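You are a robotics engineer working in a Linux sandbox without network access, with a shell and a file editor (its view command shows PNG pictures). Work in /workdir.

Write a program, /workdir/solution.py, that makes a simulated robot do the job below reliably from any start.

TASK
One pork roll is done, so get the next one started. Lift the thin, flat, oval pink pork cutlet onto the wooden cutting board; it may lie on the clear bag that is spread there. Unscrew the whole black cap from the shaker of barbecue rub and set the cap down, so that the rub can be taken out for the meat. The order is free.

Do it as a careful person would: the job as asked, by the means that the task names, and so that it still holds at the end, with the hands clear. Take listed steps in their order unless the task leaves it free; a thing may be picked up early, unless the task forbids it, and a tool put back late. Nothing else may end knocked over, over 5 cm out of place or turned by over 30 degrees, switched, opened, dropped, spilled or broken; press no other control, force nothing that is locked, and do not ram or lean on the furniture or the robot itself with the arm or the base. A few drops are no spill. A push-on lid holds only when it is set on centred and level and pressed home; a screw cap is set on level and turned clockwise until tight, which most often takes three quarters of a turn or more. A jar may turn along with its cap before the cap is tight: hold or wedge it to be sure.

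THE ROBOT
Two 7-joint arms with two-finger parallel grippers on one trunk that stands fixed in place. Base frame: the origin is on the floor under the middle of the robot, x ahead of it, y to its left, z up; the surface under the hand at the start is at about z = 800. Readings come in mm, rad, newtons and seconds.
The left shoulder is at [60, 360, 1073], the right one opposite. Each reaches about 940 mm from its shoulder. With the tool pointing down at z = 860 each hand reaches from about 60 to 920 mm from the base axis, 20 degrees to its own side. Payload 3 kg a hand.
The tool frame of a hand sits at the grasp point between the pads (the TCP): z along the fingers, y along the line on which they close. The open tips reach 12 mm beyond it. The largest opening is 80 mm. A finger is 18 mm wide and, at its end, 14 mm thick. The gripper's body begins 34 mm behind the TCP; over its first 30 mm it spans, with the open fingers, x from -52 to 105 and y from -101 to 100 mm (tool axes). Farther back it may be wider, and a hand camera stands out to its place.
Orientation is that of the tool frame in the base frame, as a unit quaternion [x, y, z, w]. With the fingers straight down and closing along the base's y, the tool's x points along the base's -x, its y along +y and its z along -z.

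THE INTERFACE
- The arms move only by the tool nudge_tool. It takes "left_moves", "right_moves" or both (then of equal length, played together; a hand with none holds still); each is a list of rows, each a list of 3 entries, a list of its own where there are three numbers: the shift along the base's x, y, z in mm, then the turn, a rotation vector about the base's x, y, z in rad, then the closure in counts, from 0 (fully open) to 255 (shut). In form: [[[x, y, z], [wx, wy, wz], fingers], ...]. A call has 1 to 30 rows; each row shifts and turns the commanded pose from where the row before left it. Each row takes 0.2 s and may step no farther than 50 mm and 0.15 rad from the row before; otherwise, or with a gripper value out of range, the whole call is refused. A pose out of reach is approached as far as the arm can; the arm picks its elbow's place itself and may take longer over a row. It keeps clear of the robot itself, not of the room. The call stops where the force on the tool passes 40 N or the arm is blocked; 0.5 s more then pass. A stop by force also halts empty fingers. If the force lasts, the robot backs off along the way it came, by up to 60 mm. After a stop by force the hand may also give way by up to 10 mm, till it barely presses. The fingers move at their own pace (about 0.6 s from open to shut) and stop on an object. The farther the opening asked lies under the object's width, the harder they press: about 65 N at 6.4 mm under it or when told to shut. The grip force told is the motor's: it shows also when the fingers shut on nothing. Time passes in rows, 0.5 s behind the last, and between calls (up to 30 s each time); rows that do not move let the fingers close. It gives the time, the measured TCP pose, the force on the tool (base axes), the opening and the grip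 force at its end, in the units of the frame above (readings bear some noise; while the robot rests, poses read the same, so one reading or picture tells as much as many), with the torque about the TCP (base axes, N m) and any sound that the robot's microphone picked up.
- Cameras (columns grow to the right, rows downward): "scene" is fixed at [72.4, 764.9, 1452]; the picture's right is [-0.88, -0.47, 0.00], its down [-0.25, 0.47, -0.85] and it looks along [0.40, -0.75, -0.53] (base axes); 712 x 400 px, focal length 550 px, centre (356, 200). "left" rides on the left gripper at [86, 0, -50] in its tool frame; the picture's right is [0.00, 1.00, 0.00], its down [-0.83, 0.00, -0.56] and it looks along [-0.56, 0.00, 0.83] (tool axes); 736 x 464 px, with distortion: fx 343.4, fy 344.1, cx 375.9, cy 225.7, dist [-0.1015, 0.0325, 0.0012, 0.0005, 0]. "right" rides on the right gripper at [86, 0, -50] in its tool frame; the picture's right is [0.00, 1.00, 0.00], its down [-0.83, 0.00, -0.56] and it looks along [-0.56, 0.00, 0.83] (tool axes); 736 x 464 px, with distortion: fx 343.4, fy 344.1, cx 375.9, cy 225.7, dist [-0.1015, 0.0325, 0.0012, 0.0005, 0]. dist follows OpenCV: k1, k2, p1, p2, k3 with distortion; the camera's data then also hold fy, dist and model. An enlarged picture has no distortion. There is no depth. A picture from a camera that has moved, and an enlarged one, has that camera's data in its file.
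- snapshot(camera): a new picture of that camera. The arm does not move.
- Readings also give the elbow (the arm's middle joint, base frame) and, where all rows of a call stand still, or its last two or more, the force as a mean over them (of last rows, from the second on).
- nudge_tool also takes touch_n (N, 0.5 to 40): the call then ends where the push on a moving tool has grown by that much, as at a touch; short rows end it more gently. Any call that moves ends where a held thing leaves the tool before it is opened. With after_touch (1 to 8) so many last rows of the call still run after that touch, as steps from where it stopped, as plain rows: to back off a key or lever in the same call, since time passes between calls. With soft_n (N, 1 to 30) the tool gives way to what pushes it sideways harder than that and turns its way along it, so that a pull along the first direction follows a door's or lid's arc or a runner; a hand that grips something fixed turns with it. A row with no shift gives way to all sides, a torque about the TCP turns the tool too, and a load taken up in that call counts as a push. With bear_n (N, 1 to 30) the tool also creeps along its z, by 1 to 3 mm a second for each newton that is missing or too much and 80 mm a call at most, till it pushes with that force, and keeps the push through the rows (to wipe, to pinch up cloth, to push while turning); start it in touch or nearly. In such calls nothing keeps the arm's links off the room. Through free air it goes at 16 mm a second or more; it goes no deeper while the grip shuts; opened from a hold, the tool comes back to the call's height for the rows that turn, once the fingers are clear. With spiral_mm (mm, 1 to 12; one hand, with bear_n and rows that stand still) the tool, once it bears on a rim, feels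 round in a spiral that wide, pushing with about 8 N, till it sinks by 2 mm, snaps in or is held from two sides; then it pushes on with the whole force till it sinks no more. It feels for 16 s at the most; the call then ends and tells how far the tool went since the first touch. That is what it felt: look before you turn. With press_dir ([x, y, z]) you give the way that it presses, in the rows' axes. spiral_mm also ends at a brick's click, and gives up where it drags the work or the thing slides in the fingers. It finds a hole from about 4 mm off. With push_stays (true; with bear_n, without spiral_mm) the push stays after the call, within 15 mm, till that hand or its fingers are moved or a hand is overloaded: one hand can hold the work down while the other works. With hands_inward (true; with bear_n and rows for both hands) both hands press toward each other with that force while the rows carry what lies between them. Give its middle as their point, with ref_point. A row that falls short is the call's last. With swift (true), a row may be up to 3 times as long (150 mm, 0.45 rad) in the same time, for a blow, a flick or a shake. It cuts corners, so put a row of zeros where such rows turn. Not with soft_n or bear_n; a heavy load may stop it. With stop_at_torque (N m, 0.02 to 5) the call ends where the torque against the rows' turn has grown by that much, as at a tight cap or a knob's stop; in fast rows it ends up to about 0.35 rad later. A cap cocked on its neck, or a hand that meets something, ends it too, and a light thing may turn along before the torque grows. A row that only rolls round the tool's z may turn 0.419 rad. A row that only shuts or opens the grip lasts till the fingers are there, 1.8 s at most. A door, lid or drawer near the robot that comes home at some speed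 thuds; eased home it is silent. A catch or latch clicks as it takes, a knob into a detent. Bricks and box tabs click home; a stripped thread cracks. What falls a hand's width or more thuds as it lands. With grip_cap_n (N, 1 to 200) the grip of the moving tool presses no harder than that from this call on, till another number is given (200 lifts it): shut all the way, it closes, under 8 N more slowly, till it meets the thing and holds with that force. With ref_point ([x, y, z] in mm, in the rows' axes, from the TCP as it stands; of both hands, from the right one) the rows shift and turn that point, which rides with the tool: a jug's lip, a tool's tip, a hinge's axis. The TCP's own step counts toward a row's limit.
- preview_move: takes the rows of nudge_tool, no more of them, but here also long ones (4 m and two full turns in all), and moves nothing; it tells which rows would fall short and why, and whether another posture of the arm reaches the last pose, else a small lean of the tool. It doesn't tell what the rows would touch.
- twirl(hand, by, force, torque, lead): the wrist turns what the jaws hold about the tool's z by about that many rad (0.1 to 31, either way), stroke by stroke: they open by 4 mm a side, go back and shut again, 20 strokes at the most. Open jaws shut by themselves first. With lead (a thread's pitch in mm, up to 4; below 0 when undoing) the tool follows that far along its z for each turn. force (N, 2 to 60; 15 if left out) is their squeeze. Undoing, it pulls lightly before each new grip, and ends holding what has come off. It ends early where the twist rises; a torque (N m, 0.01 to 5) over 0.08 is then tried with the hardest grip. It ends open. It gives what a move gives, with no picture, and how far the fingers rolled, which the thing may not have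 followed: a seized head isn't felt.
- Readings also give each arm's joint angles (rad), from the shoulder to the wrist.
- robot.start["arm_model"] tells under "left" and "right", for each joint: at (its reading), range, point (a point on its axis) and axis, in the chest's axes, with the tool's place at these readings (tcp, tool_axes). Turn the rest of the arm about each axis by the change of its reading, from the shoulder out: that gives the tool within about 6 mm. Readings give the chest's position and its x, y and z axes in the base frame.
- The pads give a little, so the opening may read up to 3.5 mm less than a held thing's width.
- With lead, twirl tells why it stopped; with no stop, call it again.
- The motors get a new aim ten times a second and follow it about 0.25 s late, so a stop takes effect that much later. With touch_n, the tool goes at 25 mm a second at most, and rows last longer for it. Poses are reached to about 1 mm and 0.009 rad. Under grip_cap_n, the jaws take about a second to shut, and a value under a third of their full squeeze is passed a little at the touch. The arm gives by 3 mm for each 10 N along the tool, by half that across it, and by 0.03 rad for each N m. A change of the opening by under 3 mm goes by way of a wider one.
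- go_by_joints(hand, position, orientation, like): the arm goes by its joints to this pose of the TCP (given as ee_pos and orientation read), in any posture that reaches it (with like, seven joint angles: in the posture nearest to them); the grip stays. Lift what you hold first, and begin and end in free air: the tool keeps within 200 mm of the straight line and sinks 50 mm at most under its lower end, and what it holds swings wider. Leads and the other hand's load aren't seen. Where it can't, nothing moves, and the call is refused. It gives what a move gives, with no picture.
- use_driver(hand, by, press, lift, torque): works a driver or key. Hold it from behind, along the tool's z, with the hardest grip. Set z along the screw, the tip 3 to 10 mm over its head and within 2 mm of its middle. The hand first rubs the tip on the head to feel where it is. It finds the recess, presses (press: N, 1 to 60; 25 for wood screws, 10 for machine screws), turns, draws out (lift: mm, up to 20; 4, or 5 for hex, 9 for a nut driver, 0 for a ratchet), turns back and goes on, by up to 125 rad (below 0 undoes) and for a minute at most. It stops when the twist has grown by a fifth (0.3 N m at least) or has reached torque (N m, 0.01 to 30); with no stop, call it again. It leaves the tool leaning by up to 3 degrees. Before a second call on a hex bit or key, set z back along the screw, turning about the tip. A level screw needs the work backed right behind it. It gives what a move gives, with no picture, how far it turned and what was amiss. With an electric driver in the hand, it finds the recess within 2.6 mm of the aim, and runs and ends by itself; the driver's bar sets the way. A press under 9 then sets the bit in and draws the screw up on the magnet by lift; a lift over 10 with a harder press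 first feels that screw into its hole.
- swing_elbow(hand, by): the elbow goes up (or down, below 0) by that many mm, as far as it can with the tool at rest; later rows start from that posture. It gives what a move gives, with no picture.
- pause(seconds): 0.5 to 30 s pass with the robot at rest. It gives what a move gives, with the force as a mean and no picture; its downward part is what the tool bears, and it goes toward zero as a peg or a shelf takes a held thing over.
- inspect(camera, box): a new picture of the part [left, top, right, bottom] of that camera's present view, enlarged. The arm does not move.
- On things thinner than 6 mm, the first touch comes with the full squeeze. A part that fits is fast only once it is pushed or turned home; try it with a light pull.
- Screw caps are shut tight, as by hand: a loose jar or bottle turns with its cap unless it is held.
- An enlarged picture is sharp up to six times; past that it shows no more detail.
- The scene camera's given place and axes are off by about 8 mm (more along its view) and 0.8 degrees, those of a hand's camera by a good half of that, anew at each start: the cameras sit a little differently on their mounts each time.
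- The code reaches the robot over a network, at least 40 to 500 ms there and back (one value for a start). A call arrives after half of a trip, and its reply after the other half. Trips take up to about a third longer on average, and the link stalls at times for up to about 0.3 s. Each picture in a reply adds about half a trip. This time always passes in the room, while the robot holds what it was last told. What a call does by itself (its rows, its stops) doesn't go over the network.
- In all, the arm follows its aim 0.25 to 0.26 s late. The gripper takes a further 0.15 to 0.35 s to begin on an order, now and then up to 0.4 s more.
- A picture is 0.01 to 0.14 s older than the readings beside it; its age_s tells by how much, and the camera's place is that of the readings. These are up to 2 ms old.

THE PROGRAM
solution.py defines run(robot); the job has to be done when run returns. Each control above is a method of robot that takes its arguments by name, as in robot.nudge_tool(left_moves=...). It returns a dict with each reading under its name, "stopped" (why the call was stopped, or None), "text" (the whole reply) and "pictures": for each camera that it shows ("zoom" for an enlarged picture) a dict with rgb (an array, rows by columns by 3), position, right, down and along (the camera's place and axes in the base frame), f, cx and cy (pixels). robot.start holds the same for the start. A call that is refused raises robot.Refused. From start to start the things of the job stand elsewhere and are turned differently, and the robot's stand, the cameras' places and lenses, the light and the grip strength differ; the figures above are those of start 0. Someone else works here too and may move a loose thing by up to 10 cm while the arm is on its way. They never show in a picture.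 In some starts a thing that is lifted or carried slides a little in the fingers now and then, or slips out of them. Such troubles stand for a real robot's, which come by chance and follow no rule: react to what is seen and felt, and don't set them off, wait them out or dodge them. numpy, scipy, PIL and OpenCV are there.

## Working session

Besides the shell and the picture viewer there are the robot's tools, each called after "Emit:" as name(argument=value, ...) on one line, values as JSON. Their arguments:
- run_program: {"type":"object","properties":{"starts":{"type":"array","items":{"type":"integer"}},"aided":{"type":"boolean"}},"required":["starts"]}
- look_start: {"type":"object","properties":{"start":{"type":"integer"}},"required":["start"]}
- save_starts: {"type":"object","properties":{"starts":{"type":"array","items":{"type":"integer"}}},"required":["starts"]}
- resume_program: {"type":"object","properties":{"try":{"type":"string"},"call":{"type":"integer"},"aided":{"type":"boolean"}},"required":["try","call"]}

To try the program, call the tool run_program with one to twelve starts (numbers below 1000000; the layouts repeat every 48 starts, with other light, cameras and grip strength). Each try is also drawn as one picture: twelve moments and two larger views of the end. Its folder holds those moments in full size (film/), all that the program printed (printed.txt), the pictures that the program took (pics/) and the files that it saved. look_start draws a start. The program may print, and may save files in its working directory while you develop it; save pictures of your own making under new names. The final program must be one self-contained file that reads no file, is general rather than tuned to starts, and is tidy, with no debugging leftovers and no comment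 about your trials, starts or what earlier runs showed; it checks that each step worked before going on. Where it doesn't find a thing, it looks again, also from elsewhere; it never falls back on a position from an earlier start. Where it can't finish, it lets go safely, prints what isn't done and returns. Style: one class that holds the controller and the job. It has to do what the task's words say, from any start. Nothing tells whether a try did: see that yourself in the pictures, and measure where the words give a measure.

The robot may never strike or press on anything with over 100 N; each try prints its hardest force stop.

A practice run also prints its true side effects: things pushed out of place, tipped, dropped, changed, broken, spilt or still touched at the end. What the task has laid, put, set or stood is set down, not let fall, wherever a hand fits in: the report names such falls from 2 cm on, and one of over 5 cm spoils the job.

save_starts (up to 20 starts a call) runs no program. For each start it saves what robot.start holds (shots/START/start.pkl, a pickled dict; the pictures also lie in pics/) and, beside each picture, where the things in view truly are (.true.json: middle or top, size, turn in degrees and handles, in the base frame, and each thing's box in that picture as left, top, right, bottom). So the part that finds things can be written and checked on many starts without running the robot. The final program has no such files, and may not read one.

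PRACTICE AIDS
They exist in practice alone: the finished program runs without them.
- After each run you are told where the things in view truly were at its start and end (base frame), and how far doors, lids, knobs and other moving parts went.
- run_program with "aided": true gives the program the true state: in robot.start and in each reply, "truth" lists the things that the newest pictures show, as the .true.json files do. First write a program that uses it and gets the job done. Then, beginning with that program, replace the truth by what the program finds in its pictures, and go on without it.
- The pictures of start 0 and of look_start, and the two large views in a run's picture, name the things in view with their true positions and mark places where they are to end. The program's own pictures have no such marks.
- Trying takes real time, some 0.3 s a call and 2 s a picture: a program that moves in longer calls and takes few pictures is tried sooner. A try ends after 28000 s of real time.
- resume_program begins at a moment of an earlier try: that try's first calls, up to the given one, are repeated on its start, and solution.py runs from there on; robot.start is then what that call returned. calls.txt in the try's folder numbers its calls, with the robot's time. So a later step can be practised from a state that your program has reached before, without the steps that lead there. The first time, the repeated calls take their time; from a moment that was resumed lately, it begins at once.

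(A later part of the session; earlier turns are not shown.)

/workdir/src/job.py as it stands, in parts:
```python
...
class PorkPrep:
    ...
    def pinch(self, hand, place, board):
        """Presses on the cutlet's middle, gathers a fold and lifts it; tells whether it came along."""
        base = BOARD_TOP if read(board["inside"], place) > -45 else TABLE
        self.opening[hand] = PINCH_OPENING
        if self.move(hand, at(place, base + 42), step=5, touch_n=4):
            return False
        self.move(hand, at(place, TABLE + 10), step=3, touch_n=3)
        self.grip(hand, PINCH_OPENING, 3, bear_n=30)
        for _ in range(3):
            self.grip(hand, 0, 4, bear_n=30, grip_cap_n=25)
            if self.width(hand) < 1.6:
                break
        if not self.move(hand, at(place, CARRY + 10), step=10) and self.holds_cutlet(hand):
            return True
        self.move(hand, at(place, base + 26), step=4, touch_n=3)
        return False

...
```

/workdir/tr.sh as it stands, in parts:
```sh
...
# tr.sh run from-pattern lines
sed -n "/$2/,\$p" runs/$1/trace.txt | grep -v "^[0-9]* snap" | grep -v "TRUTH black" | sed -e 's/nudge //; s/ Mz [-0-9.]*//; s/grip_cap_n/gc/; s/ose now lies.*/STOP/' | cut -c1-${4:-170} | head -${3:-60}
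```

Emit:
run_program(starts=[144,147,149,152,154,157], aided=true)

```text
start 144: the program ran to its end; ended at 312 s after 153 calls; force stops 0; side effects: none; picture: runs/024_start144/film.png
truly, at the start (base frame, mm): pounded pork cutlet middle [399.0, 104.0, 804.0]; cutting board top [840.0, 187.0, 820.0], turned -90.0 degrees; barbecue rub shaker middle [361.0, -56.0, 865.0], turned -94.0 degrees; sauce flip lid middle [659.0, -180.0, 991.0], turned to -0.0 degrees (shut 0.0, open 150.0); barbecue sauce bottle middle [660.0, -180.0, 893.0], turned -90.0 degrees; steel sauce bowl middle [690.0, -285.0, 826.0], turned -90.0 degrees; button middle [505.0, -130.0, 817.0], slid to -0.0 (shut 0.0, open 2.0); pastry brush middle [575.0, -260.0, 806.0], turned -90.0 degrees; probe thermometer middle [505.0, -215.0, 808.0], turned -90.0 degrees; shaker flap middle [358.0, -62.0, 947.0], turned to 62.0 degrees (shut 0.0, open 130.0); black sifter cap middle [361.0, -56.0, 925.0], turned -94.0 degrees; slab of sliced bacon middle [604.0, 374.0, 826.0]; bacon wrapper middle [596.0, 398.0, 818.0]; clear zip bag middle [716.0, 187.0, 820.0]; ham slice middle [737.0, -437.0, 803.0]; bacon-wrapped pork roll middle [630.0, -492.0, 826.0]
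truly, at the end (base frame, mm): pounded pork cutlet middle [675.0, 228.0, 824.0]; cutting board top [840.0, 187.0, 820.0], turned -90.0 degrees; barbecue rub shaker middle [381.0, -35.0, 865.0], turned -39.0 degrees; tongs middle [518.0, -486.0, 815.0], turned -90.0 degrees
truly, parts that move: sauce flip lid turns from 0 (shut) to 150 (open) degrees: -0 at the start, -0 to -0 on the way, -0 at the end; button slides from 0 (shut) to 2 (open) mm: -0 at the start, -0 to -0 on the way, -0 at the end; shaker flap turns from 0 (shut) to 130 (open) degrees: 62 at the start, 52.4 to 62 on the way, 52.4 at the end
Done: laying the cutlet on the board.
Done: taking the cap off.

start 147: the program ran to its end; ended at 217 s after 130 calls; force stops 0; side effects: none; picture: runs/024_start147/film.png
truly, at the start (base frame, mm): pounded pork cutlet middle [399.0, 304.0, 804.0]; cutting board top [840.0, 387.0, 820.0], turned -90.0 degrees; barbecue rub shaker middle [410.0, 162.0, 865.0], turned -11.0 degrees; shaker flap middle [416.0, 159.0, 947.0], turned to 62.0 degrees (shut 0.0, open 130.0); black sifter cap middle [410.0, 162.0, 925.0], turned -11.0 degrees; sauce flip lid middle [659.0, 20.0, 991.0], turned to -0.0 degrees (shut 0.0, open 150.0); button middle [505.0, 70.0, 817.0], slid to -0.0 (shut 0.0, open 2.0); probe thermometer middle [505.0, -15.0, 808.0], turned -90.0 degrees; barbecue sauce bottle middle [660.0, 20.0, 893.0], turned -90.0 degrees; pastry brush middle [575.0, -60.0, 806.0], turned -90.0 degrees; slab of sliced bacon middle [604.0, 574.0, 826.0]; bacon wrapper middle [596.0, 598.0, 818.0]; steel sauce bowl middle [690.0, -85.0, 826.0], turned -90.0 degrees; clear zip bag middle [717.0, 387.0, 820.0]; tongs middle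 [518.0, -286.0, 815.0], turned -90.0 degrees
truly, at the end (base frame, mm): pounded pork cutlet middle [680.0, 350.0, 824.0]; cutting board top [840.0, 387.0, 820.0], turned -90.0 degrees; barbecue rub shaker middle [410.0, 171.0, 865.0], turned 40.0 degrees; smoker lid middle [599.0, -711.0, 872.0], turned to -0.0 degrees (shut 0.0, open 102.0); slab of sliced bacon middle [604.0, 574.0, 826.0]
truly, parts that move: shaker flap turns from 0 (shut) to 130 (open) degrees: 62 at the start, 61.8 to 62 on the way, 61.8 at the end; sauce flip lid turns from 0 (shut) to 150 (open) degrees: -0 at the start, -0 to -0 on the way, -0 at the end; button slides from 0 (shut) to 2 (open) mm: -0 at the start, -0 to -0 on the way, -0 at the end; smoker lid turns from 0 (shut) to 102 (open) degrees: -0 at the start, -0 to -0 on the way, -0 at the end
Done: laying the cutlet on the board.
Done: taking the cap off.

start 149: the program ran to its end; ended at 222 s after 133 calls; force stops 0; side effects: none; picture: runs/024_start149/film.png
truly, at the start (base frame, mm): pounded pork cutlet middle [399.0, 204.0, 804.0]; cutting board top [840.0, 287.0, 820.0], turned -90.0 degrees; barbecue rub shaker middle [350.0, -11.0, 865.0], turned -25.0 degrees; sauce flip lid middle [659.0, -80.0, 991.0], turned to -0.0 degrees (shut 0.0, open 150.0); barbecue sauce bottle middle [660.0, -80.0, 893.0], turned -90.0 degrees; steel sauce bowl middle [690.0, -185.0, 826.0], turned -90.0 degrees; shaker flap middle [355.0, -16.0, 947.0], turned to 62.0 degrees (shut 0.0, open 130.0); button middle [505.0, -30.0, 817.0], slid to -0.0 (shut 0.0, open 2.0); pastry brush middle [575.0, -160.0, 806.0], turned -90.0 degrees; probe thermometer middle [505.0, -115.0, 808.0], turned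 -90.0 degrees; black sifter cap middle [350.0, -11.0, 925.0], turned -25.0 degrees; slab of sliced bacon middle [604.0, 474.0, 826.0]; bacon wrapper middle [596.0, 498.0, 818.0]; clear zip bag middle [716.0, 287.0, 820.0]; ham slice middle [737.0, -337.0, 803.0]; bacon-wrapped pork roll middle [630.0, -392.0, 826.0]
truly, at the end (base frame, mm): pounded pork cutlet middle [674.0, 304.0, 824.0]; cutting board top [840.0, 287.0, 820.0], turned -90.0 degrees; barbecue rub shaker middle [349.0, -11.0, 865.0], turned -25.0 degrees; slab of sliced bacon middle [604.0, 474.0, 826.0]; bacon wrapper middle [596.0, 498.0, 818.0]; tongs middle [518.0, -386.0, 815.0], turned -90.0 degrees
truly, parts that move: sauce flip lid turns from 0 (shut) to 150 (open) degrees: -0 at the start, -0 to -0 on the way, -0 at the end; shaker flap turns from 0 (shut) to 130 (open) degrees: 62 at the start, 61.7 to 62 on the way, 61.7 at the end; button slides from 0 (shut) to 2 (open) mm: -0 at the start, -0 to -0 on the way, -0 at the end
Done: laying the cutlet on the board.
Done: taking the cap off.

start 152: the program ran to its end; ended at 233 s after 134 calls; force stops 0; side effects: none; picture: runs/024_start152/film.png
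truly, at the start (base frame, mm): pounded pork cutlet middle [499.0, 404.0, 804.0]; cutting board top [940.0, 487.0, 820.0], turned -90.0 degrees; barbecue rub shaker middle [383.0, 106.0, 865.0], turned -77.0 degrees; shaker flap middle [382.0, 99.0, 947.0], turned to 62.0 degrees (shut 0.0, open 130.0); black sifter cap middle [383.0, 106.0, 925.0], turned -77.0 degrees; probe thermometer middle [605.0, 85.0, 808.0], turned -90.0 degrees; button middle [605.0, 170.0, 817.0], slid to -0.0 (shut 0.0, open 2.0); sauce flip lid middle [759.0, 120.0, 991.0], turned to -0.0 degrees (shut 0.0, open 150.0); pastry brush middle [675.0, 40.0, 806.0], turned -90.0 degrees; barbecue sauce bottle middle [760.0, 120.0, 893.0], turned -90.0 degrees; tongs middle [618.0, -186.0, 815.0], turned -90.0 degrees
truly, at the end (base frame, mm): pounded pork cutlet middle [778.0, 409.0, 824.0]; cutting board top [940.0, 487.0, 820.0], turned -90.0 degrees; barbecue rub shaker middle [384.0, 105.0, 865.0], turned -80.0 degrees
truly, parts that move: shaker flap turns from 0 (shut) to 130 (open) degrees: 62 at the start, 61.8 to 62 on the way, 61.8 at the end; button slides from 0 (shut) to 2 (open) mm: -0 at the start, -0 to -0 on the way, -0 at the end; sauce flip lid turns from 0 (shut) to 150 (open) degrees: -0 at the start, -0 to -0 on the way, -0 at the end
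Done: laying the cutlet on the board.
Done: taking the cap off.

start 154: the program ran to its end; ended at 213 s after 127 calls; force stops 0; side effects: none; picture: runs/024_start154/film.png
truly, at the start (base frame, mm): pounded pork cutlet middle [499.0, 204.0, 804.0]; cutting board top [940.0, 287.0, 820.0], turned -90.0 degrees; barbecue rub shaker middle [523.0, -93.0, 865.0], turned 67.0 degrees; sauce flip lid middle [759.0, -80.0, 991.0], turned to -0.0 degrees (shut 0.0, open 150.0); shaker flap middle [527.0, -88.0, 947.0], turned to 62.0 degrees (shut 0.0, open 130.0); black sifter cap middle [523.0, -93.0, 925.0], turned 67.0 degrees; barbecue sauce bottle middle [760.0, -80.0, 893.0], turned -90.0 degrees; pastry brush middle [675.0, -160.0, 806.0], turned -90.0 degrees; steel sauce bowl middle [790.0, -185.0, 826.0], turned -90.0 degrees; tongs middle [618.0, -386.0, 815.0], turned -90.0 degrees; bacon-wrapped pork roll middle [730.0, -392.0, 826.0]; probe thermometer middle [605.0, -115.0, 808.0], turned -90.0 degrees; slab of sliced bacon middle [704.0, 474.0, 826.0]; button middle [605.0, -30.0, 817.0], slid to -0.0 (shut 0.0, open 2.0); bacon wrapper middle [696.0, 498.0, 818.0]; ham slice middle [837.0, -337.0, 803.0]
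truly, at the end (base frame, mm): pounded pork cutlet middle [764.0, 303.0, 824.0]; cutting board top [940.0, 287.0, 820.0], turned -90.0 degrees; barbecue rub shaker middle [522.0, -95.0, 865.0], turned 72.0 degrees
truly, parts that move: sauce flip lid turns from 0 (shut) to 150 (open) degrees: -0 at the start, -0 to -0 on the way, -0 at the end; shaker flap turns from 0 (shut) to 130 (open) degrees: 62 at the start, 61.7 to 62 on the way, 61.7 at the end; button slides from 0 (shut) to 2 (open) mm: -0 at the start, -0 to -0 on the way, -0 at the end
Done: laying the cutlet on the board.
Not done: taking the cap off; the fingers did not close on the cap.

start 157: the program ran to its end; ended at 234 s after 139 calls; force stops 0; side effects: none; picture: runs/024_start157/film.png
truly, at the start (base frame, mm): pounded pork cutlet middle [499.0, 204.0, 804.0]; cutting board top [940.0, 287.0, 820.0], turned -90.0 degrees; barbecue rub shaker middle [505.0, -85.0, 865.0], turned -62.0 degrees; shaker flap middle [506.0, -92.0, 947.0], turned to 62.0 degrees (shut 0.0, open 130.0); black sifter cap middle [505.0, -85.0, 925.0], turned -62.0 degrees; sauce flip lid middle [759.0, -80.0, 991.0], turned to -0.0 degrees (shut 0.0, open 150.0); barbecue sauce bottle middle [760.0, -80.0, 893.0], turned -90.0 degrees; pastry brush middle [675.0, -160.0, 806.0], turned -90.0 degrees; probe thermometer middle [605.0, -115.0, 808.0], turned -90.0 degrees; button middle [605.0, -30.0, 817.0], slid to -0.0 (shut 0.0, open 2.0); steel sauce bowl middle [790.0, -185.0, 826.0], turned -90.0 degrees; tongs middle [618.0, -386.0, 815.0], turned -90.0 degrees; bacon-wrapped pork roll middle [730.0, -392.0, 826.0]; ham slice middle [837.0, -337.0, 803.0]
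truly, at the end (base frame, mm): pounded pork cutlet middle [776.0, 313.0, 824.0]; cutting board top [940.0, 287.0, 820.0], turned -90.0 degrees; barbecue rub shaker middle [505.0, -85.0, 865.0], turned -62.0 degrees
truly, parts that move: shaker flap turns from 0 (shut) to 130 (open) degrees: 62 at the start, 61.7 to 62 on the way, 61.7 at the end; sauce flip lid turns from 0 (shut) to 150 (open) degrees: -0 at the start, -0 to -0 on the way, -0 at the end; button slides from 0 (shut) to 2 (open) mm: -0 at the start, -0 to -0 on the way, -0 at the end
Done: laying the cutlet on the board.
Done: taking the cap off.
```

```bash
cd /workdir; grep -H INJECT runs/024_*/trace.txt; for n in 144; do sed -n '/> plan_hold/,$p' runs/024_start$n/trace.txt | grep -v "^[0-9]* snap" | sed -e 's/nudge //; s/grip_cap_n/gc/; s/ose now lies.*/STOP/' | cut -c1-175 | head -150; done
```

```text
runs/024_start144/trace.txt:INJECT cap slip at 0.0
runs/024_start147/trace.txt:INJECT cap slip at 0.0
runs/024_start149/trace.txt:INJECT cap slip at 1.0
runs/024_start152/trace.txt:INJECT cap slip at 0.0
runs/024_start154/trace.txt:INJECT cap slip at 1.0
runs/024_start157/trace.txt:INJECT cap slip at 0.7
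> plan_hold
< plan_hold ['left', 1.22, [0.13, -0.04, 0.05, 2.51, 1.36, 1.59, 0.66]]
> hold_shaker
40 89.9 right [398.7, -519.7, 1219.3] [-0.   0.5] w 80.1 g 0.1 F [1.1, 0.2, -0.5] Mz 0.0 mg 0.8   
41 93.7 go_by left [412.8, 92.3, 1050.1] [70.  82.9] w 79.9 g 0.0 F [0.0, -0.3, -0.2] Mz -0.01 mg 0.53   
42 97.2 right [360.2, -52.5, 1050.5] [-19.9  -0.2] w 80.1 g 0.1 F [-1.1, 0.8, 0.5] Mz -0.01 mg 0.56   
   fit_cap -> [363.8, -53.5]
44 104.5 right [360.5, -53.4, 1051.3] [-199.8    0.1] w 80.1 g 0.1 F [-1.4, -0.4, -0.5] Mz -0.01 mg 0.55   
   fit_cap -> [357.2, -59.5]
46 108.8 right [360.1, -51.1, 1050.4] [69.6  0.1] w 80.1 g 0.1 F [0.1, -0.5, -0.8] Mz 0.0 mg 0.56   
   fit_cap -> [357.8, -53.2]
48 110.9 left [386.3, 10.9, 967.4] [70. 83.] w 79.9 g 0.0 F [0.0, 0.4, -1.2] Mz 0.04 mg 0.54   
   fit_cap -> [357.8, -53.2]
50 113.3 left [377.1, -10.2, 884.2] [70.1 83. ] w 79.9 g 0.0 F [0.3, -0.5, 0.4] Mz -0.01 mg 0.62   
   fit_cap -> [357.8, -53.0]
52 115.9 left [376.7, -11.3, 857.6] [70.  82.9] w 79.9 g 0.1 F [0.4, -0.2, -0.4] Mz 0.01 mg 0.65 {'touch_n': 6}  
   fit_cap -> [357.8, -53.0]
54 119.2 left [360.8, -53.4, 857.9] [70.  82.9] w 79.9 g 0.1 F [0.9, -0.4, 0.4] Mz 0.02 mg 0.68 {'touch_n': 6}  
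   fit_cap -> [357.5, -52.8]
56 122.1 left [361.1, -53.1, 858.0] [70.3 82.9] w 52.3 g 67.8 F [0.0, -0.03, 0.0] Mz -0.01 mg 0.68 {'gc': 200}  
   fit_cap -> [357.0, -52.2]
< hold_shaker [359.8, -55.5]
> plan_set_down
< plan_set_down [[408.9, -239.0], 0.7]
> unscrew
58 124.9 right [359.8, -56.0, 982.2] [38.5 -0.1] w 80.1 g 0.1 F [0.1, 0.5, 0.9] Mz 0.03 mg 0.46   
59 127.8 right [359.5, -54.6, 935.5] [38.6 -0.2] w 80.1 g 0.0 F [0.4, -1.5, 0.1] Mz 0.01 mg 0.42 {'touch_n': 8}  
60 129.9 right [359.9, -55.3, 935.7] [38.6 -0.2] w 55.4 g 68.1 F [0.41, -0.49, -0.01] Mz -0.03 mg 0.42 {'gc': 200}  
61 133.6 right [360.0, -55.3, 936.3] [-258.6   -0.2] w 55.4 g 68.0 F [0.2, -0.6, 3.3] Mz -0.06 mg 0.42   
62 135.3 right [360.0, -55.4, 936.6] [-258.7   -0.2] w 55.4 g 67.3 F [0.56, -0.66, -2.01] Mz -0.02 mg 0.42   
63 137.1 right [359.8, -55.8, 937.5] [-258.7   -0.2] w 55.4 g 67.2 F [0.08, -0.29, -4.76] Mz -0.01 mg 0.42   
64 138.2 right [360.3, -55.6, 936.4] [-258.7   -0.2] w 55.4 g 68.1 F [-1.0, -0.4, -2.1] Mz -0.01 mg 0.42   
65 139.7 right [360.3, -55.6, 936.4] [-258.7   -0.2] w 70.2 g 0.0 F [-0.15, -0.36, -0.42] Mz -0.02 mg 0.42   
66 141.4 right [360.2, -55.8, 936.2] [38.  -0.2] w 70.2 g 0.0 F [0.2, 0.3, 0.0] Mz 0.0 mg 0.42   
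67 143.5 right [360.2, -55.7, 936.3] [38.4 -0.1] w 55.4 g 67.8 F [0.35, -0.07, 0.22] Mz 0.0 mg 0.42 {'gc': 200}  
68 147.2 right [359.8, -55.8, 937.1] [-258.6   -0.1] w 55.4 g 68.1 F [0.2, -0.2, -0.4] Mz -0.06 mg 0.42   
69 148.9 right [359.8, -55.9, 937.4] [-258.6   -0.1] w 55.4 g 67.8 F [0.0, -0.21, -2.16] Mz -0.05 mg 0.42   
70 150.6 right [359.8, -55.9, 938.5] [-258.6   -0. ] w 55.4 g 68.1 F [0.13, -0.29, -6.31] Mz 0.0 mg 0.42   
   TRUTH black sifter cap [360.0, -56.0, 928.0] -> [360.0, -56.0, 926.0] 31.0 0 None
71 151.7 right [360.1, -55.7, 937.3] [-258.6   -0.1] w 55.4 g 68.5 F [-0.4, -0.4, -0.8] Mz -0.04 mg 0.42   
72 153.2 right [360.1, -55.8, 938.2] [-258.6   -0.1] w 70.2 g 0.0 F [-0.3, 0.14, -0.6] Mz 0.0 mg 0.42   
73 154.9 right [360.3, -56.0, 935.6] [38.2 -0.3] w 70.2 g 0.2 F [0.4, 0.0, 0.0] Mz -0.01 mg 0.42   
74 156.9 right [360.3, -56.0, 935.6] [38.6 -0.3] w 55.2 g 68.0 F [-0.01, 0.02, 0.04] Mz 0.0 mg 0.42 {'gc': 200}  
75 160.7 right [360.1, -55.7, 936.2] [-258.8   -0.2] w 55.2 g 68.2 F [0.2, -1.1, -0.1] Mz 0.01 mg 0.42   
76 162.4 right [360.0, -55.9, 936.7] [-258.9   -0.2] w 55.2 g 67.8 F [0.18, 0.15, -2.3] Mz 0.01 mg 0.42   
77 164.1 right [360.0, -55.9, 937.9] [-258.9   -0.1] w 55.2 g 67.8 F [0.76, 0.21, -6.28] Mz -0.01 mg 0.42   
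78 165.3 right [360.3, -55.6, 936.6] [-258.9   -0.2] w 55.2 g 68.0 F [-0.5, -0.1, -3.2] Mz 0.01 mg 0.42   
79 166.8 right [360.3, -55.6, 936.9] [-258.4   -0.2] w 69.9 g 0.0 F [0.21, -0.18, -0.81] Mz 0.04 mg 0.42   
80 168.5 right [360.2, -55.7, 936.6] [38.  -0.3] w 69.9 g 0.1 F [0.3, 0.6, 0.1] Mz 0.01 mg 0.42   
81 170.6 right [360.3, -55.7, 936.7] [38.4 -0.3] w 54.7 g 68.0 F [0.28, -0.18, 0.01] Mz 0.01 mg 0.42 {'gc': 200}  
82 174.3 right [360.2, -55.6, 937.4] [-258.3   -0.2] w 54.7 g 68.1 F [-1.3, -0.6, 3.5] Mz -0.1 mg 0.42   
83 176.0 right [360.1, -55.6, 937.7] [-258.4   -0.1] w 54.7 g 67.8 F [-0.16, -0.42, -1.9] Mz -0.02 mg 0.42   
84 177.7 right [360.0, -55.7, 938.9] [-258.4   -0.1] w 54.7 g 68.1 F [0.26, 0.0, -6.09] Mz -0.06 mg 0.42   
85 178.8 right [360.0, -55.6, 937.7] [-258.4   -0.3] w 54.7 g 67.8 F [-0.4, -0.6, -1.8] Mz 0.0 mg 0.42   
86 180.1 right [360.0, -55.6, 937.8] [-258.4   -0.3] w 69.8 g 0.2 F [-0.15, 0.11, -0.17] Mz -0.02 mg 0.42   
87 181.8 right [360.3, -56.2, 937.2] [38.1 -0.1] w 69.8 g 0.1 F [-0.3, 0.5, 0.4] Mz -0.02 mg 0.42   
88 183.8 right [360.3, -55.9, 937.0] [38.3 -0.1] w 54.3 g 68.0 F [0.09, -0.08, 0.04] Mz -0.03 mg 0.42 {'gc': 200}  
89 187.6 right [360.4, -55.7, 937.3] [-258.6   -0.1] w 54.3 g 67.8 F [-0.3, -0.7, -0.1] Mz 0.02 mg 0.42   
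   TRUTH black sifter cap [360.0, -56.0, 928.0] -> [360.0, -56.0, 930.0] -139.0 0 None
90 189.3 right [360.3, -55.7, 939.4] [-258.6   -0.1] w 54.3 g 67.9 F [-0.12, -0.03, 0.08] Mz 0.0 mg 0.42   
   TRUTH black sifter cap [360.0, -56.0, 930.0] -> [360.0, -56.0, 932.0] -139.0 0 None
91 191.0 right [360.4, -55.7, 941.1] [-258.6   -0.1] w 54.3 g 68.0 F [0.08, 0.09, -0.06] Mz 0.03 mg 0.42   
92 192.7 right [360.5, -55.7, 942.5] [-258.6   -0.1] w 54.3 g 66.9 F [-0.39, 0.06, -0.18] Mz -0.01 mg 0.42   
   TRUTH black sifter cap [360.0, -56.0, 933.0] -> [360.0, -56.0, 935.0] -139.0 0 None
93 194.4 right [360.3, -55.9, 944.4] [-258.6   -0.1] w 54.3 g 67.9 F [-0.13, -0.15, 0.08] Mz 0.0 mg 0.42   
   TRUTH black sifter cap [360.0, -56.0, 935.0] -> [360.0, -56.0, 939.0] -139.0 0 None
94 196.1 right [360.4, -55.8, 949.0] [-258.7   -0.2] w 54.3 g 68.1 F [0.19, 0.21, 0.07] Mz 0.04 mg 0.43   
   TRUTH black sifter cap [360.0, -56.0, 939.0] -> [360.0, -56.0, 945.0] -139.0 0 None
95 197.9 right [360.2, -56.0, 954.8] [-258.6   -0.2] w 54.3 g 68.0 F [-0.05, 0.08, -0.03] Mz 0.0 mg 0.43   
   TRUTH black sifter cap [360.0, -56.0, 945.0] -> [360.0, -56.0, 956.0] -139.0 0 None
96 199.6 right [360.2, -56.1, 965.3] [-258.6   -0.2] w 54.3 g 68.1 F [-0.04, 0.34, 0.07] Mz -0.01 mg 0.44   
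< unscrew None
   TRUTH black sifter cap [360.0, -56.0, 956.0] -> [360.0, -56.0, 976.0] -139.0 0 None
97 200.7 right [360.0, -55.2, 985.1] [-258.6   -0.2] w 54.3 g 67.9 F [-0.5, 0.2, -0.4] Mz 0.0 mg 0.46   
98 201.8 right [360.6, -56.3, 985.4] [-258.7   -0.1] w 54.3 g 68.0 F [-0.2, 0.0, -0.5] Mz -0.02 mg 0.46   
INJECT cap slip at 0.0
   TRUTH black sifter cap [361.0, -56.0, 976.0] -> [360.0, -56.0, 928.0] -136.0 0 None
99 203.3 right [360.6, -56.2, 985.4] [-258.6   -0.1] w 79.9 g 0.0 F [-0.26, -0.12, 0.16] Mz -0.03 mg 0.46   
100 205.2 right [360.6, -56.2, 985.4] [-258.6   -0.1] w 0.2 g 50.9 F [0.29, -0.34, -0.15] Mz -0.06 mg 0.46   
> set_cap_down
101 206.9 right [360.6, -56.2, 985.4] [-258.6   -0.1] w 80.0 g 0.0 F [-0.06, -0.1, -0.1] Mz 0.02 mg 0.46   
102 208.2 right [360.4, -56.3, 1050.6] [-258.6   -0.2] w 80.0 g 0.0 F [-1.5, -1.0, 0.0] Mz -0.01 mg 0.55   
< set_cap_down False
103 210.1 right [359.5, -55.4, 1049.4] [69.6  0.1] w 80.0 g 0.0 F [-0.3, 0.2, 0.1] Mz -0.03 mg 0.55   
   is_open -> False
> unscrew
105 212.7 right [361.2, -55.5, 982.3] [38.8  0.2] w 80.0 g 0.1 F [-0.3, -0.3, -0.8] Mz 0.01 mg 0.47   
106 215.5 right [358.9, -55.8, 935.6] [38.9  0.1] w 80.0 g 0.1 F [0.7, 0.3, 0.2] Mz 0.02 mg 0.42 {'touch_n': 8}  
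107 217.6 right [359.1, -56.3, 935.3] [38.8  0.1] w 54.0 g 67.5 F [0.81, -0.75, 0.38] Mz 0.0 mg 0.42 {'gc': 200}  
   TRUTH barbecue rub shaker [360.0, -56.0, 866.0] -> [362.0, -48.0, 867.0] -47.0 3 None
   TRUTH black sifter cap [360.0, -56.0, 928.0] -> [360.0, -52.0, 929.0] -85.0 3 None
108 221.3 right [360.6, -56.0, 936.5] [-263.2   -0.5] w 54.4 g 67.5 F [5.8, -2.0, 3.6] Mz -2.72 mg 0.41   
109 223.1 right [359.3, -56.6, 938.0] [-258.     0.3] w 54.6 g 67.8 F [5.04, -3.81, -0.35] Mz 0.0 mg 0.42   
110 224.8 right [360.1, -57.0, 938.4] [-257.9    0.2] w 54.6 g 68.2 F [1.91, -3.68, -1.2] Mz 0.0 mg 0.42   
111 226.5 right [360.0, -57.9, 939.8] [-258.     0.2] w 54.6 g 67.5 F [2.97, -2.29, -3.59] Mz -0.04 mg 0.42   
112 227.6 right [361.2, -58.1, 939.9] [-258.1    0.2] w 54.6 g 67.7 F [-0.5, -1.5, 0.1] Mz 0.04 mg 0.42   
113 229.1 right [361.2, -58.1, 939.9] [-258.2    0.2] w 70.5 g 0.1 F [-0.05, -0.43, -0.04] Mz 0.01 mg 0.42   
   TRUTH black sifter cap [360.0, -54.0, 932.0] -> [360.0, -55.0, 929.0] -81.0 5 None
114 230.8 right [361.2, -57.9, 935.7] [38.5  0. ] w 70.5 g 0.0 F [0.3, 0.8, 0.6] Mz 0.0 mg 0.42   
   TRUTH black sifter cap [360.0, -55.0, 929.0] -> [362.0, -56.0, 930.0] -79.0 6 None
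115 232.8 right [360.5, -57.0, 935.6] [38.9  0.1] w 54.1 g 67.9 F [-2.2, 2.15, -0.06] Mz 0.0 mg 0.42 {'gc': 200}  
116 236.7 right [361.7, -57.5, 936.9] [-258.2   -0.1] w 54.1 g 67.8 F [-0.6, 1.2, 3.7] Mz 0.01 mg 0.42   
117 238.4 right [361.2, -57.5, 937.4] [-258.2   -0.1] w 54.1 g 68.1 F [0.35, 1.68, 0.46] Mz 0.01 mg 0.42   
118 240.2 right [361.1, -57.4, 937.7] [-258.3   -0.1] w 54.1 g 67.9 F [0.23, 1.31, -5.08] Mz 0.04 mg 0.41   
119 241.3 right [361.3, -57.1, 937.9] [-258.3   -0.1] w 54.1 g 67.8 F [-0.5, 0.6, -0.4] Mz 0.06 mg 0.42   
120 242.6 right [361.3, -57.2, 937.9] [-258.3    0.2] w 69.8 g 0.2 F [0.44, 0.33, -0.2] Mz 0.01 mg 0.42   
121 244.3 right [361.6, -57.5, 935.4] [38.5  0.1] w 69.8 g 0.1 F [-0.1, -0.9, -0.4] Mz -0.01 mg 0.42   
   TRUTH barbecue rub shaker [362.0, -49.0, 867.0] -> [363.0, -50.0, 868.0] -52.0 6 None
   TRUTH black sifter cap [360.0, -55.0, 932.0] -> [361.0, -57.0, 932.0] -15.0 5 None
122 246.3 right [361.0, -56.6, 935.4] [38.8  0. ] w 55.4 g 68.0 F [-1.49, 1.64, 0.34] Mz 0.03 mg 0.42 {'gc': 200}  
123 250.0 right [361.4, -56.5, 935.6] [-258.7    0.1] w 54.9 g 67.4 F [-0.4, 2.0, 2.2] Mz -0.2 mg 0.41   
124 251.7 right [361.0, -56.9, 935.9] [-258.2   -0. ] w 54.9 g 67.4 F [-1.2, 3.84, -2.05] Mz 0.06 mg 0.41   
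125 253.4 right [360.6, -56.9, 936.5] [-258.3    0.1] w 54.9 g 66.4 F [0.01, 2.71, -6.17] Mz 0.08 mg 0.42   
126 254.5 right [361.1, -55.9, 936.8] [-258.4    0.1] w 54.8 g 66.5 F [-2.4, 1.1, -0.5] Mz 0.06 mg 0.42   
127 256.0 right [361.1, -55.9, 937.0] [-258.4   -0. ] w 69.7 g 0.1 F [-0.55, 0.11, -0.18] Mz 0.0 mg 0.42   
128 257.7 right [360.8, -55.7, 935.9] [38.2 -0.1] w 69.7 g 0.0 F [-1.2, 0.0, 0.7] Mz 0.03 mg 0.42   
129 259.8 right [361.2, -55.7, 936.1] [38.6 -0.1] w 55.4 g 67.8 F [-0.23, 0.45, -0.04] Mz 0.0 mg 0.42 {'gc': 200}  
130 263.5 right [361.0, -54.7, 936.4] [-258.2    0.1] w 55.3 g 67.3 F [-0.5, 1.6, 2.2] Mz 0.03 mg 0.42   
131 265.2 right [360.9, -55.0, 937.6] [-258.4    0.2] w 55.3 g 66.9 F [-0.95, 1.37, -1.11] Mz 0.03 mg 0.42   
   TRUTH black sifter cap [361.0, -56.0, 935.0] -> [361.0, -56.0, 937.0] 111.0 3 None
132 266.9 right [360.6, -55.0, 939.7] [-258.6    0.2] w 55.3 g 67.2 F [-0.03, 0.07, 0.01] Mz 0.0 mg 0.42   
   TRUTH black sifter cap [361.0, -56.0, 937.0] -> [361.0, -56.0, 939.0] 111.0 3 None
133 268.6 right [360.7, -54.9, 941.6] [-258.6    0.2] w 55.3 g 66.9 F [-0.07, 0.0, -0.08] Mz 0.03 mg 0.43   
   TRUTH black sifter cap [361.0, -56.0, 939.0] -> [361.0, -56.0, 941.0] 111.0 3 None
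134 270.3 right [360.6, -55.1, 943.7] [-258.6    0.2] w 55.3 g 67.2 F [-0.2, -0.11, -0.16] Mz -0.01 mg 0.43   
   TRUTH black sifter cap [361.0, -56.0, 941.0] -> [361.0, -56.0, 945.0] 111.0 3 None
135 272.1 right [360.5, -55.0, 947.7] [-258.6    0.2] w 55.4 g 66.8 F [0.06, -0.04, -0.12] Mz 0.03 mg 0.43   
   TRUTH black sifter cap [361.0, -56.0, 945.0] -> [361.0, -56.0, 952.0] 111.0 3 None
136 273.8 right [360.4, -55.2, 954.0] [-258.4    0.2] w 55.4 g 66.8 F [0.11, -0.01, -0.34] Mz 0.02 mg 0.43   
   TRUTH black sifter cap [361.0, -56.0, 952.0] -> [361.0, -56.0, 961.0] 111.0 3 None
137 275.5 right [360.4, -55.4, 963.5] [-258.6    0.2] w 55.4 g 65.7 F [0.19, -0.17, 0.15] Mz -0.03 mg 0.44   
< unscrew None
> set_cap_down
   TRUTH black sifter cap [361.0, -56.0, 961.0] -> [361.0, -56.0, 982.0] 111.0 3 None
138 276.7 right [360.4, -55.1, 984.6] [-258.6    0.2] w 55.4 g 66.4 F [0.5, -0.3, -0.9] Mz -0.04 mg 0.46   
   TRUTH black sifter cap [361.0, -56.0, 982.0] -> [408.0, -239.0, 980.0] 49.0 4 None
139 279.4 right [408.9, -238.4, 981.7] [40.3 -0.2] w 55.3 g 65.5 F [0.3, -0.8, -0.1] Mz 0.03 mg 0.29   
   TRUTH black sifter cap [408.0, -239.0, 980.0] -> [408.0, -241.0, 843.0] 49.0 3 None
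140 281.6 right [409.3, -239.8, 844.8] [40.2 -0.3] w 55.3 g 65.6 F [0.5, -0.5, 0.5] Mz -0.01 mg 0.21   
   TRUTH black sifter cap [408.0, -241.0, 843.0] -> [409.0, -241.0, 813.0] 49.0 3 None
141 287.9 right [409.9, -239.9, 815.0] [40.2 -0.3] w 54.8 g 64.8 F [0.3, 0.2, 0.2] Mz 0.01 mg 0.23 {'touch_n': 3} stopped in row 27 (right hand): the force on the tool changed
   TRUTH black sifter cap [409.0, -241.0, 813.0] -> [409.0, -243.0, 811.0] 48.0 0 None
142 289.5 right [409.8, -239.9, 815.0] [40.2 -0.3] w 80.1 g 0.0 F [-0.05, 0.19, 0.32] Mz -0.02 mg 0.23   
143 291.7 right [409.1, -239.3, 1049.6] [40.2 -0.3] w 80.1 g 0.0 F [-0.1, -0.2, -0.2] Mz -0.01 mg 0.39   
   find_loose_cap -> [406.0, -242.0]
< set_cap_down True
145 294.6 right [358.4, -55.5, 1050.6] [70.1  0.5] w 80.1 g 0.0 F [0.2, -1.2, 0.4] Mz 0.02 mg 0.55   
   is_open -> True
147 298.7 right [403.1, -520.4, 1219.5] [-0.2 -0.6] w 80.1 g 0.0 F [-0.1, 0.4, 1.0] Mz 0.0 mg 0.79   
> release_shaker
```

```bash
cd /workdir; for n in 147 152; do echo == $n; sed -n '/INJECT/,$p' runs/024_start$n/trace.txt | grep -v "^[0-9]* snap" | sed -e 's/nudge //; s/grip_cap_n/gc/; s/ose now lies.*/STOP/' | cut -c1-150 | head -32; done
```

```text
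== 147
INJECT cap slip at 0.0
   TRUTH black sifter cap [410.0, 162.0, 976.0] -> [410.0, 162.0, 928.0] -58.0 0 None
98 162.8 right [409.5, 163.2, 985.7] [-243.9   -0.2] w 80.0 g 0.0 F [0.08, 0.02, -0.01] Mz -0.02 mg 1.19   
99 164.7 right [409.5, 163.2, 985.7] [-243.9   -0.2] w 0.0 g 41.2 F [0.18, 0.03, -0.21] Mz 0.01 mg 1.19   
> set_cap_down
100 166.1 right [409.5, 163.2, 985.7] [-243.9   -0.2] w 79.9 g 0.1 F [0.08, 0.03, -0.18] Mz 0.0 mg 1.19   
101 167.3 right [409.0, 163.2, 1050.3] [-243.9   -0.4] w 79.9 g 0.0 F [-0.9, -0.3, 0.3] Mz -0.01 mg 1.26   
< set_cap_down False
102 168.8 right [409.6, 162.1, 1049.8] [84.8  0.1] w 79.9 g 0.2 F [0.0, 0.4, -0.1] Mz 0.01 mg 1.26   
   is_open -> False
> unscrew
104 170.6 right [410.3, 162.3, 982.7] [53.7  0.2] w 79.9 g 0.0 F [0.7, -0.6, 0.4] Mz 0.0 mg 1.18   
105 173.1 right [410.8, 162.9, 935.4] [54.   0.2] w 79.9 g 0.1 F [-0.1, 0.1, 0.2] Mz -0.04 mg 1.15 {'touch_n': 8}  
106 174.8 right [410.4, 163.3, 935.1] [54.   0.1] w 54.6 g 53.2 F [-0.65, 0.33, 0.12] Mz -0.03 mg 1.15 {'gc': 200}  
   TRUTH barbecue rub shaker [410.0, 162.0, 866.0] -> [409.0, 167.0, 867.0] 41.0 4 None
107 178.2 right [409.2, 164.8, 936.6] [-244.9   -0.5] w 53.9 g 49.6 F [0.0, 5.6, 1.9] Mz -0.99 mg 1.14   
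108 179.6 right [409.5, 165.0, 936.7] [-244.8   -0.5] w 53.9 g 49.2 F [-0.52, 5.11, -1.44] Mz -0.93 mg 1.14   
   TRUTH black sifter cap [410.0, 164.0, 929.0] -> [410.0, 163.0, 931.0] -2.0 3 None
109 181.0 right [409.4, 164.5, 938.7] [-243.1    0. ] w 53.9 g 49.3 F [-0.09, 3.14, -1.63] Mz 0.01 mg 1.16   
   TRUTH black sifter cap [410.0, 163.0, 931.0] -> [411.0, 164.0, 933.0] -2.0 3 None
110 182.4 right [409.9, 165.3, 940.4] [-243.3    0. ] w 53.9 g 49.2 F [-0.56, 0.81, -0.64] Mz -0.04 mg 1.16   
   TRUTH black sifter cap [411.0, 164.0, 933.0] -> [411.0, 164.0, 935.0] -2.0 3 None
111 183.8 right [409.8, 165.4, 942.5] [-243.3    0. ] w 53.9 g 49.7 F [0.13, 0.51, 0.29] Mz 0.01 mg 1.16   
   TRUTH black sifter cap [411.0, 164.0, 935.0] -> [410.0, 164.0, 939.0] -2.0 3 None
112 185.2 right [409.6, 165.3, 946.3] [-243.3    0. ] w 53.9 g 49.7 F [-0.34, 0.5, -0.36] Mz -0.01 mg 1.17   
   TRUTH black sifter cap [410.0, 164.0, 939.0] -> [410.0, 163.0, 945.0] -2.0 3 None
113 186.6 right [409.6, 164.7, 951.9] [-243.3    0. ] w 53.9 g 49.7 F [-0.03, -0.29, -0.25] Mz -0.01 mg 1.17   
   TRUTH black sifter cap [410.0, 163.0, 945.0] -> [410.0, 163.0, 955.0] -2.0 3 None
114 188.0 right [409.5, 164.7, 962.4] [-243.3    0. ] w 53.9 g 49.4 F [-0.21, -0.02, -0.2] Mz -0.01 mg 1.17   
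< unscrew None
> set_cap_down
   TRUTH black sifter cap [410.0, 163.0, 955.0] -> [410.0, 164.0, 975.0] -2.0 3 None
== 152
INJECT cap slip at 0.0
   TRUTH black sifter cap [385.0, 104.0, 974.0] -> [382.0, 99.0, 936.0] -122.0 26 None
102 179.0 right [385.0, 105.3, 985.9] [86.3  0.1] w 79.6 g 0.0 F [0.13, 0.12, -0.14] Mz -0.03 mg 0.94   
103 180.5 right [385.0, 105.3, 986.0] [86.3  0.1] w 0.0 g 36.4 F [-0.2, -0.02, 0.11] Mz -0.02 mg 0.94   
> set_cap_down
104 182.1 right [385.0, 105.3, 986.0] [86.3  0.1] w 79.9 g 0.0 F [0.14, 0.13, -0.02] Mz 0.02 mg 0.94   
105 183.2 right [386.1, 104.3, 1052.2] [86.2  0. ] w 79.9 g 0.0 F [-0.4, 0.4, 0.8] Mz -0.02 mg 1.02   
< set_cap_down False
106 184.8 right [384.8, 107.4, 1048.1] [55.2  0.2] w 79.9 g 0.1 F [1.1, 0.6, 0.4] Mz 0.0 mg 1.02   
   is_open -> False
> unscrew
108 186.8 right [385.0, 105.4, 982.9] [23.3  0.1] w 79.9 g 0.1 F [0.1, 1.0, -0.3] Mz 0.03 mg 0.93   
109 189.3 right [386.1, 105.0, 935.7] [23.5  0. ] w 79.9 g 0.0 F [0.0, -0.2, -0.5] Mz 0.0 mg 0.9 {'touch_n': 8}  
   TRUTH black sifter cap [382.0, 99.0, 936.0] -> [381.0, 101.0, 936.0] -122.0 25 None
110 191.1 right [386.7, 103.5, 935.8] [23.3  0. ] w 57.2 g 54.6 F [1.93, -2.93, 1.83] Mz -0.02 mg 0.9 {'gc': 200}  
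   TRUTH barbecue rub shaker [384.0, 106.0, 866.0] -> [383.0, 104.0, 866.0] -80.0 0 None
   TRUTH black sifter cap [381.0, 101.0, 936.0] -> [387.0, 99.0, 936.0] -58.0 25 None
111 194.6 right [387.6, 104.9, 935.7] [86.5 -0.2] w 57.2 g 55.0 F [3.2, 2.3, 1.5] Mz -0.03 mg 0.9   
112 196.0 right [387.1, 104.9, 936.3] [86.5 -0.2] w 57.2 g 54.5 F [3.8, 2.13, -1.03] Mz -0.05 mg 0.9   
   TRUTH black sifter cap [387.0, 99.0, 936.0] -> [387.0, 99.0, 939.0] -58.0 25 None
113 197.5 right [387.4, 104.8, 939.2] [86.6 -0.2] w 57.2 g 55.2 F [2.38, 0.89, -1.08] Mz 0.02 mg 0.91   
   TRUTH black sifter cap [387.0, 99.0, 939.0] -> [387.0, 99.0, 941.0] -58.0 25 None
114 199.0 right [387.7, 105.0, 940.8] [86.5 -0.2] w 57.2 g 55.4 F [1.99, 0.5, -0.75] Mz -0.04 mg 0.91   
   TRUTH black sifter cap [387.0, 99.0, 941.0] -> [388.0, 100.0, 943.0] -58.0 25 None
115 200.4 right [388.2, 106.1, 943.3] [86.5 -0.2] w 57.2 g 54.2 F [0.77, -0.29, -0.08] Mz -0.01 mg 0.91   
   TRUTH black sifter cap [388.0, 100.0, 943.0] -> [389.0, 99.0, 947.0] -58.0 25 None
116 201.9 right [389.3, 105.5, 947.5] [86.5 -0.2] w 57.2 g 55.3 F [0.17, -0.15, -0.38] Mz -0.03 mg 0.92   
   TRUTH black sifter cap [389.0, 99.0, 947.0] -> [389.0, 99.0, 952.0] -58.0 25 None
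117 203.3 right [389.1, 105.5, 952.4] [86.5 -0.2] w 57.2 g 55.1 F [0.06, 0.31, -0.21] Mz 0.0 mg 0.92   
   TRUTH black sifter cap [389.0, 99.0, 952.0] -> [389.0, 100.0, 963.0] -58.0 25 None
118 204.8 right [389.4, 106.1, 963.3] [86.5 -0.2] w 57.2 g 54.9 F [-0.15, -0.21, 0.08] Mz 0.01 mg 0.93   
< unscrew None
```

```bash
cd /workdir; for n in 149 154 157; do echo == $n; sed -n '/INJECT/,$p' runs/024_start$n/trace.txt | grep -v "^[0-9]* snap" | sed -e 's/nudge //; s/grip_cap_n/gc/; s/ose now lies.*/STOP/; s/ F \[.*\] Mz \S*//' | cut -c1-130 | grep -v "w 79.9 g\|w 80.. g" | head -42; done
```

```text
== 149
INJECT cap slip at 1.0
   TRUTH black sifter cap [389.0, -165.0, 975.0] -> [389.0, -165.0, 811.0] -71.0 0 None
99 167.2 right [389.3, -164.4, 984.4] [-258.6    0.2] w 0.0 g 37.1 mg 0.33   
> set_cap_down
< set_cap_down False
   is_open -> True
> release_shaker
105 176.6 left [350.6, -6.8, 858.1] [70. 83.] w 54.1 g 12.0 mg 0.58 {'gc': 8}  
106 178.1 left [350.6, -6.8, 858.2] [70. 83.] w 58.8 g 0.0 mg 0.58   
< release_shaker None
> fetch_cap
   find_loose_cap -> [388.0, -164.0]
   find_loose_cap -> [386.0, -170.0]
   find_loose_cap -> [382.0, -168.0]
125 209.3 right [381.0, -167.9, 821.9] [10.1 -0.1] w 54.4 g 26.5 mg 0.24 {'gc': 30}  
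> set_cap_down
   TRUTH black sifter cap [390.0, -166.0, 811.0] -> [390.0, -167.0, 831.0] -72.0 0 None
126 210.1 right [381.8, -168.6, 841.9] [10. -0.] w 54.4 g 26.4 mg 0.23   
127 210.8 right [381.6, -168.1, 842.0] [10.1 -0.1] w 54.4 g 26.6 mg 0.23   
   TRUTH black sifter cap [390.0, -166.0, 832.0] -> [391.0, -165.0, 834.0] -72.0 0 None
128 211.6 right [382.0, -167.3, 844.4] [10.1 -0.1] w 54.4 g 27.1 mg 0.23   
   TRUTH black sifter cap [391.0, -165.0, 834.0] -> [390.0, -165.0, 811.0] -72.0 0 None
129 216.2 right [382.1, -166.8, 822.0] [10.1 -0.1] w 54.4 g 27.0 mg 0.24 {'touch_n': 3} stopped in row 20 (right hand): the force 
   find_loose_cap -> [386.0, -170.0]
< set_cap_down True
< fetch_cap True
== 154
INJECT cap slip at 1.0
   TRUTH black sifter cap [482.0, 61.0, 975.0] -> [482.0, 61.0, 811.0] 22.0 0 None
110 182.4 left [482.3, 60.8, 983.8] [-61.4  -0.3] w 0.0 g 42.6 mg 0.75   
> set_cap_down
< set_cap_down False
   is_open -> False
> unscrew
117 192.9 left [523.4, -93.7, 934.9] [-123.5    0.2] w 44.9 g 54.4 mg 1.23 {'gc': 200}  
> let_go
118 194.0 left [523.4, -93.7, 934.9] [-123.5    0.2] w 44.9 g 54.5 mg 1.23 {'touch_n': 3} stopped in row 2 (left hand): the force 
> release_shaker
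122 203.1 right [522.3, -96.5, 858.2] [-92.6  82.8] w 52.5 g 7.2 mg 0.75 {'gc': 8}  
123 205.5 right [522.3, -96.5, 858.1] [-92.5  82.8] w 57.5 g 0.0 mg 0.75   
124 206.8 right [522.3, -96.5, 858.1] [-92.5  82.8] w 79.5 g 0.2 mg 0.75   
125 208.2 right [520.5, -141.1, 866.3] [-92.5  82.9] w 79.5 g 0.1 mg 0.72   
126 210.3 right [517.4, -211.8, 1048.9] [-92.5  82.8] w 79.5 g 0.0 mg 0.6   
127 213.1 go_by right [400.1, -520.2, 1219.8] [ 0.1 -0.3] w 79.5 g 0.1 mg 0.79   
< release_shaker None
< let_go None
== 157
INJECT cap slip at 0.7
   TRUTH black sifter cap [505.0, -197.0, 975.0] -> [505.0, -197.0, 813.0] -107.0 0 None
   TRUTH black sifter cap [505.0, -197.0, 813.0] -> [505.0, -197.0, 811.0] -107.0 0 None
104 175.5 right [504.2, -196.9, 984.7] [-213.5   -0.1] w 0.0 g 42.5 mg 0.61   
> set_cap_down
< set_cap_down False
   is_open -> True
> release_shaker
110 185.4 left [503.6, -82.2, 859.1] [-245.   83.] w 53.9 g 8.9 mg 0.3 {'gc': 8}  
111 187.5 left [503.6, -82.2, 859.1] [-244.9   83. ] w 59.9 g 0.1 mg 0.3   
112 188.7 left [503.6, -82.2, 859.1] [-244.9   83. ] w 79.6 g 0.0 mg 0.3   
113 190.2 left [484.8, -40.9, 867.2] [-244.9   83. ] w 79.6 g 0.1 mg 0.33   
114 192.2 left [457.4, 23.3, 1049.0] [-244.9   82.8] w 79.6 g 0.0 mg 0.39   
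115 196.7 go_by left [399.7, 520.3, 1220.2] [ 0.1 -0.2] w 79.6 g 0.1 mg 0.8   
< release_shaker None
> fetch_cap
116 198.9 left [398.9, 200.5, 1251.0] [-0.1 21.6] w 79.6 g 0.1 mg 1.12   
120 203.4 left [399.9, 430.5, 1248.8] [-0.2 21.9] w 79.6 g 0.1 mg 1.06   
   find_loose_cap -> [500.0, -198.0]
124 207.4 left [399.4, 518.8, 1219.8] [0.2 0.5] w 79.6 g 0.0 mg 0.8   
   find_loose_cap -> [504.0, -200.0]
   find_loose_cap -> [504.0, -200.0]
   TRUTH black sifter cap [505.0, -197.0, 811.0] -> [507.0, -199.0, 812.0] -108.0 0 None
131 220.3 right [505.3, -201.9, 820.1] [60.4  0.2] w 55.6 g 27.1 mg 0.56 {'gc': 30}  
> set_cap_down
   TRUTH black sifter cap [507.0, -199.0, 812.0] -> [508.0, -199.0, 832.0] -108.0 0 None
132 221.2 right [505.6, -202.0, 840.4] [60.3  0.1] w 55.6 g 27.2 mg 0.55   
   TRUTH black sifter cap [508.0, -199.0, 832.0] -> [507.0, -197.0, 832.0] -108.0 1 None
133 222.0 right [504.7, -200.0, 840.5] [60.  -0.1] w 55.6 g 27.3 mg 0.55   
   TRUTH black sifter cap [507.0, -197.0, 832.0] -> [506.0, -197.0, 836.0] -118.0 1 None
134 223.5 right [504.3, -199.6, 844.4] [60.  -0.1] w 54.0 g 29.9 mg 0.54   
   TRUTH black sifter cap [506.0, -197.0, 836.0] -> [505.0, -196.0, 812.0] -117.0 1 None
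135 227.9 right [503.1, -199.2, 824.1] [60.  -0.1] w 53.8 g 29.7 mg 0.55 {'touch_n': 3} stopped in row 19 (right hand): the force 
136 229.1 right [503.1, -199.3, 824.1] [60.  -0.1] w 79.8 g 0.0 mg 0.55   
137 230.9 right [502.4, -199.9, 1051.3] [60.  -0.3] w 79.8 g 0.1 mg 0.68   
   find_loose_cap -> [504.0, -200.0]
< set_cap_down True
139 233.8 right [401.6, -521.4, 1218.4] [0.1 0. ] w 79.8 g 0.0 mg 0.79   
< fetch_cap True
```

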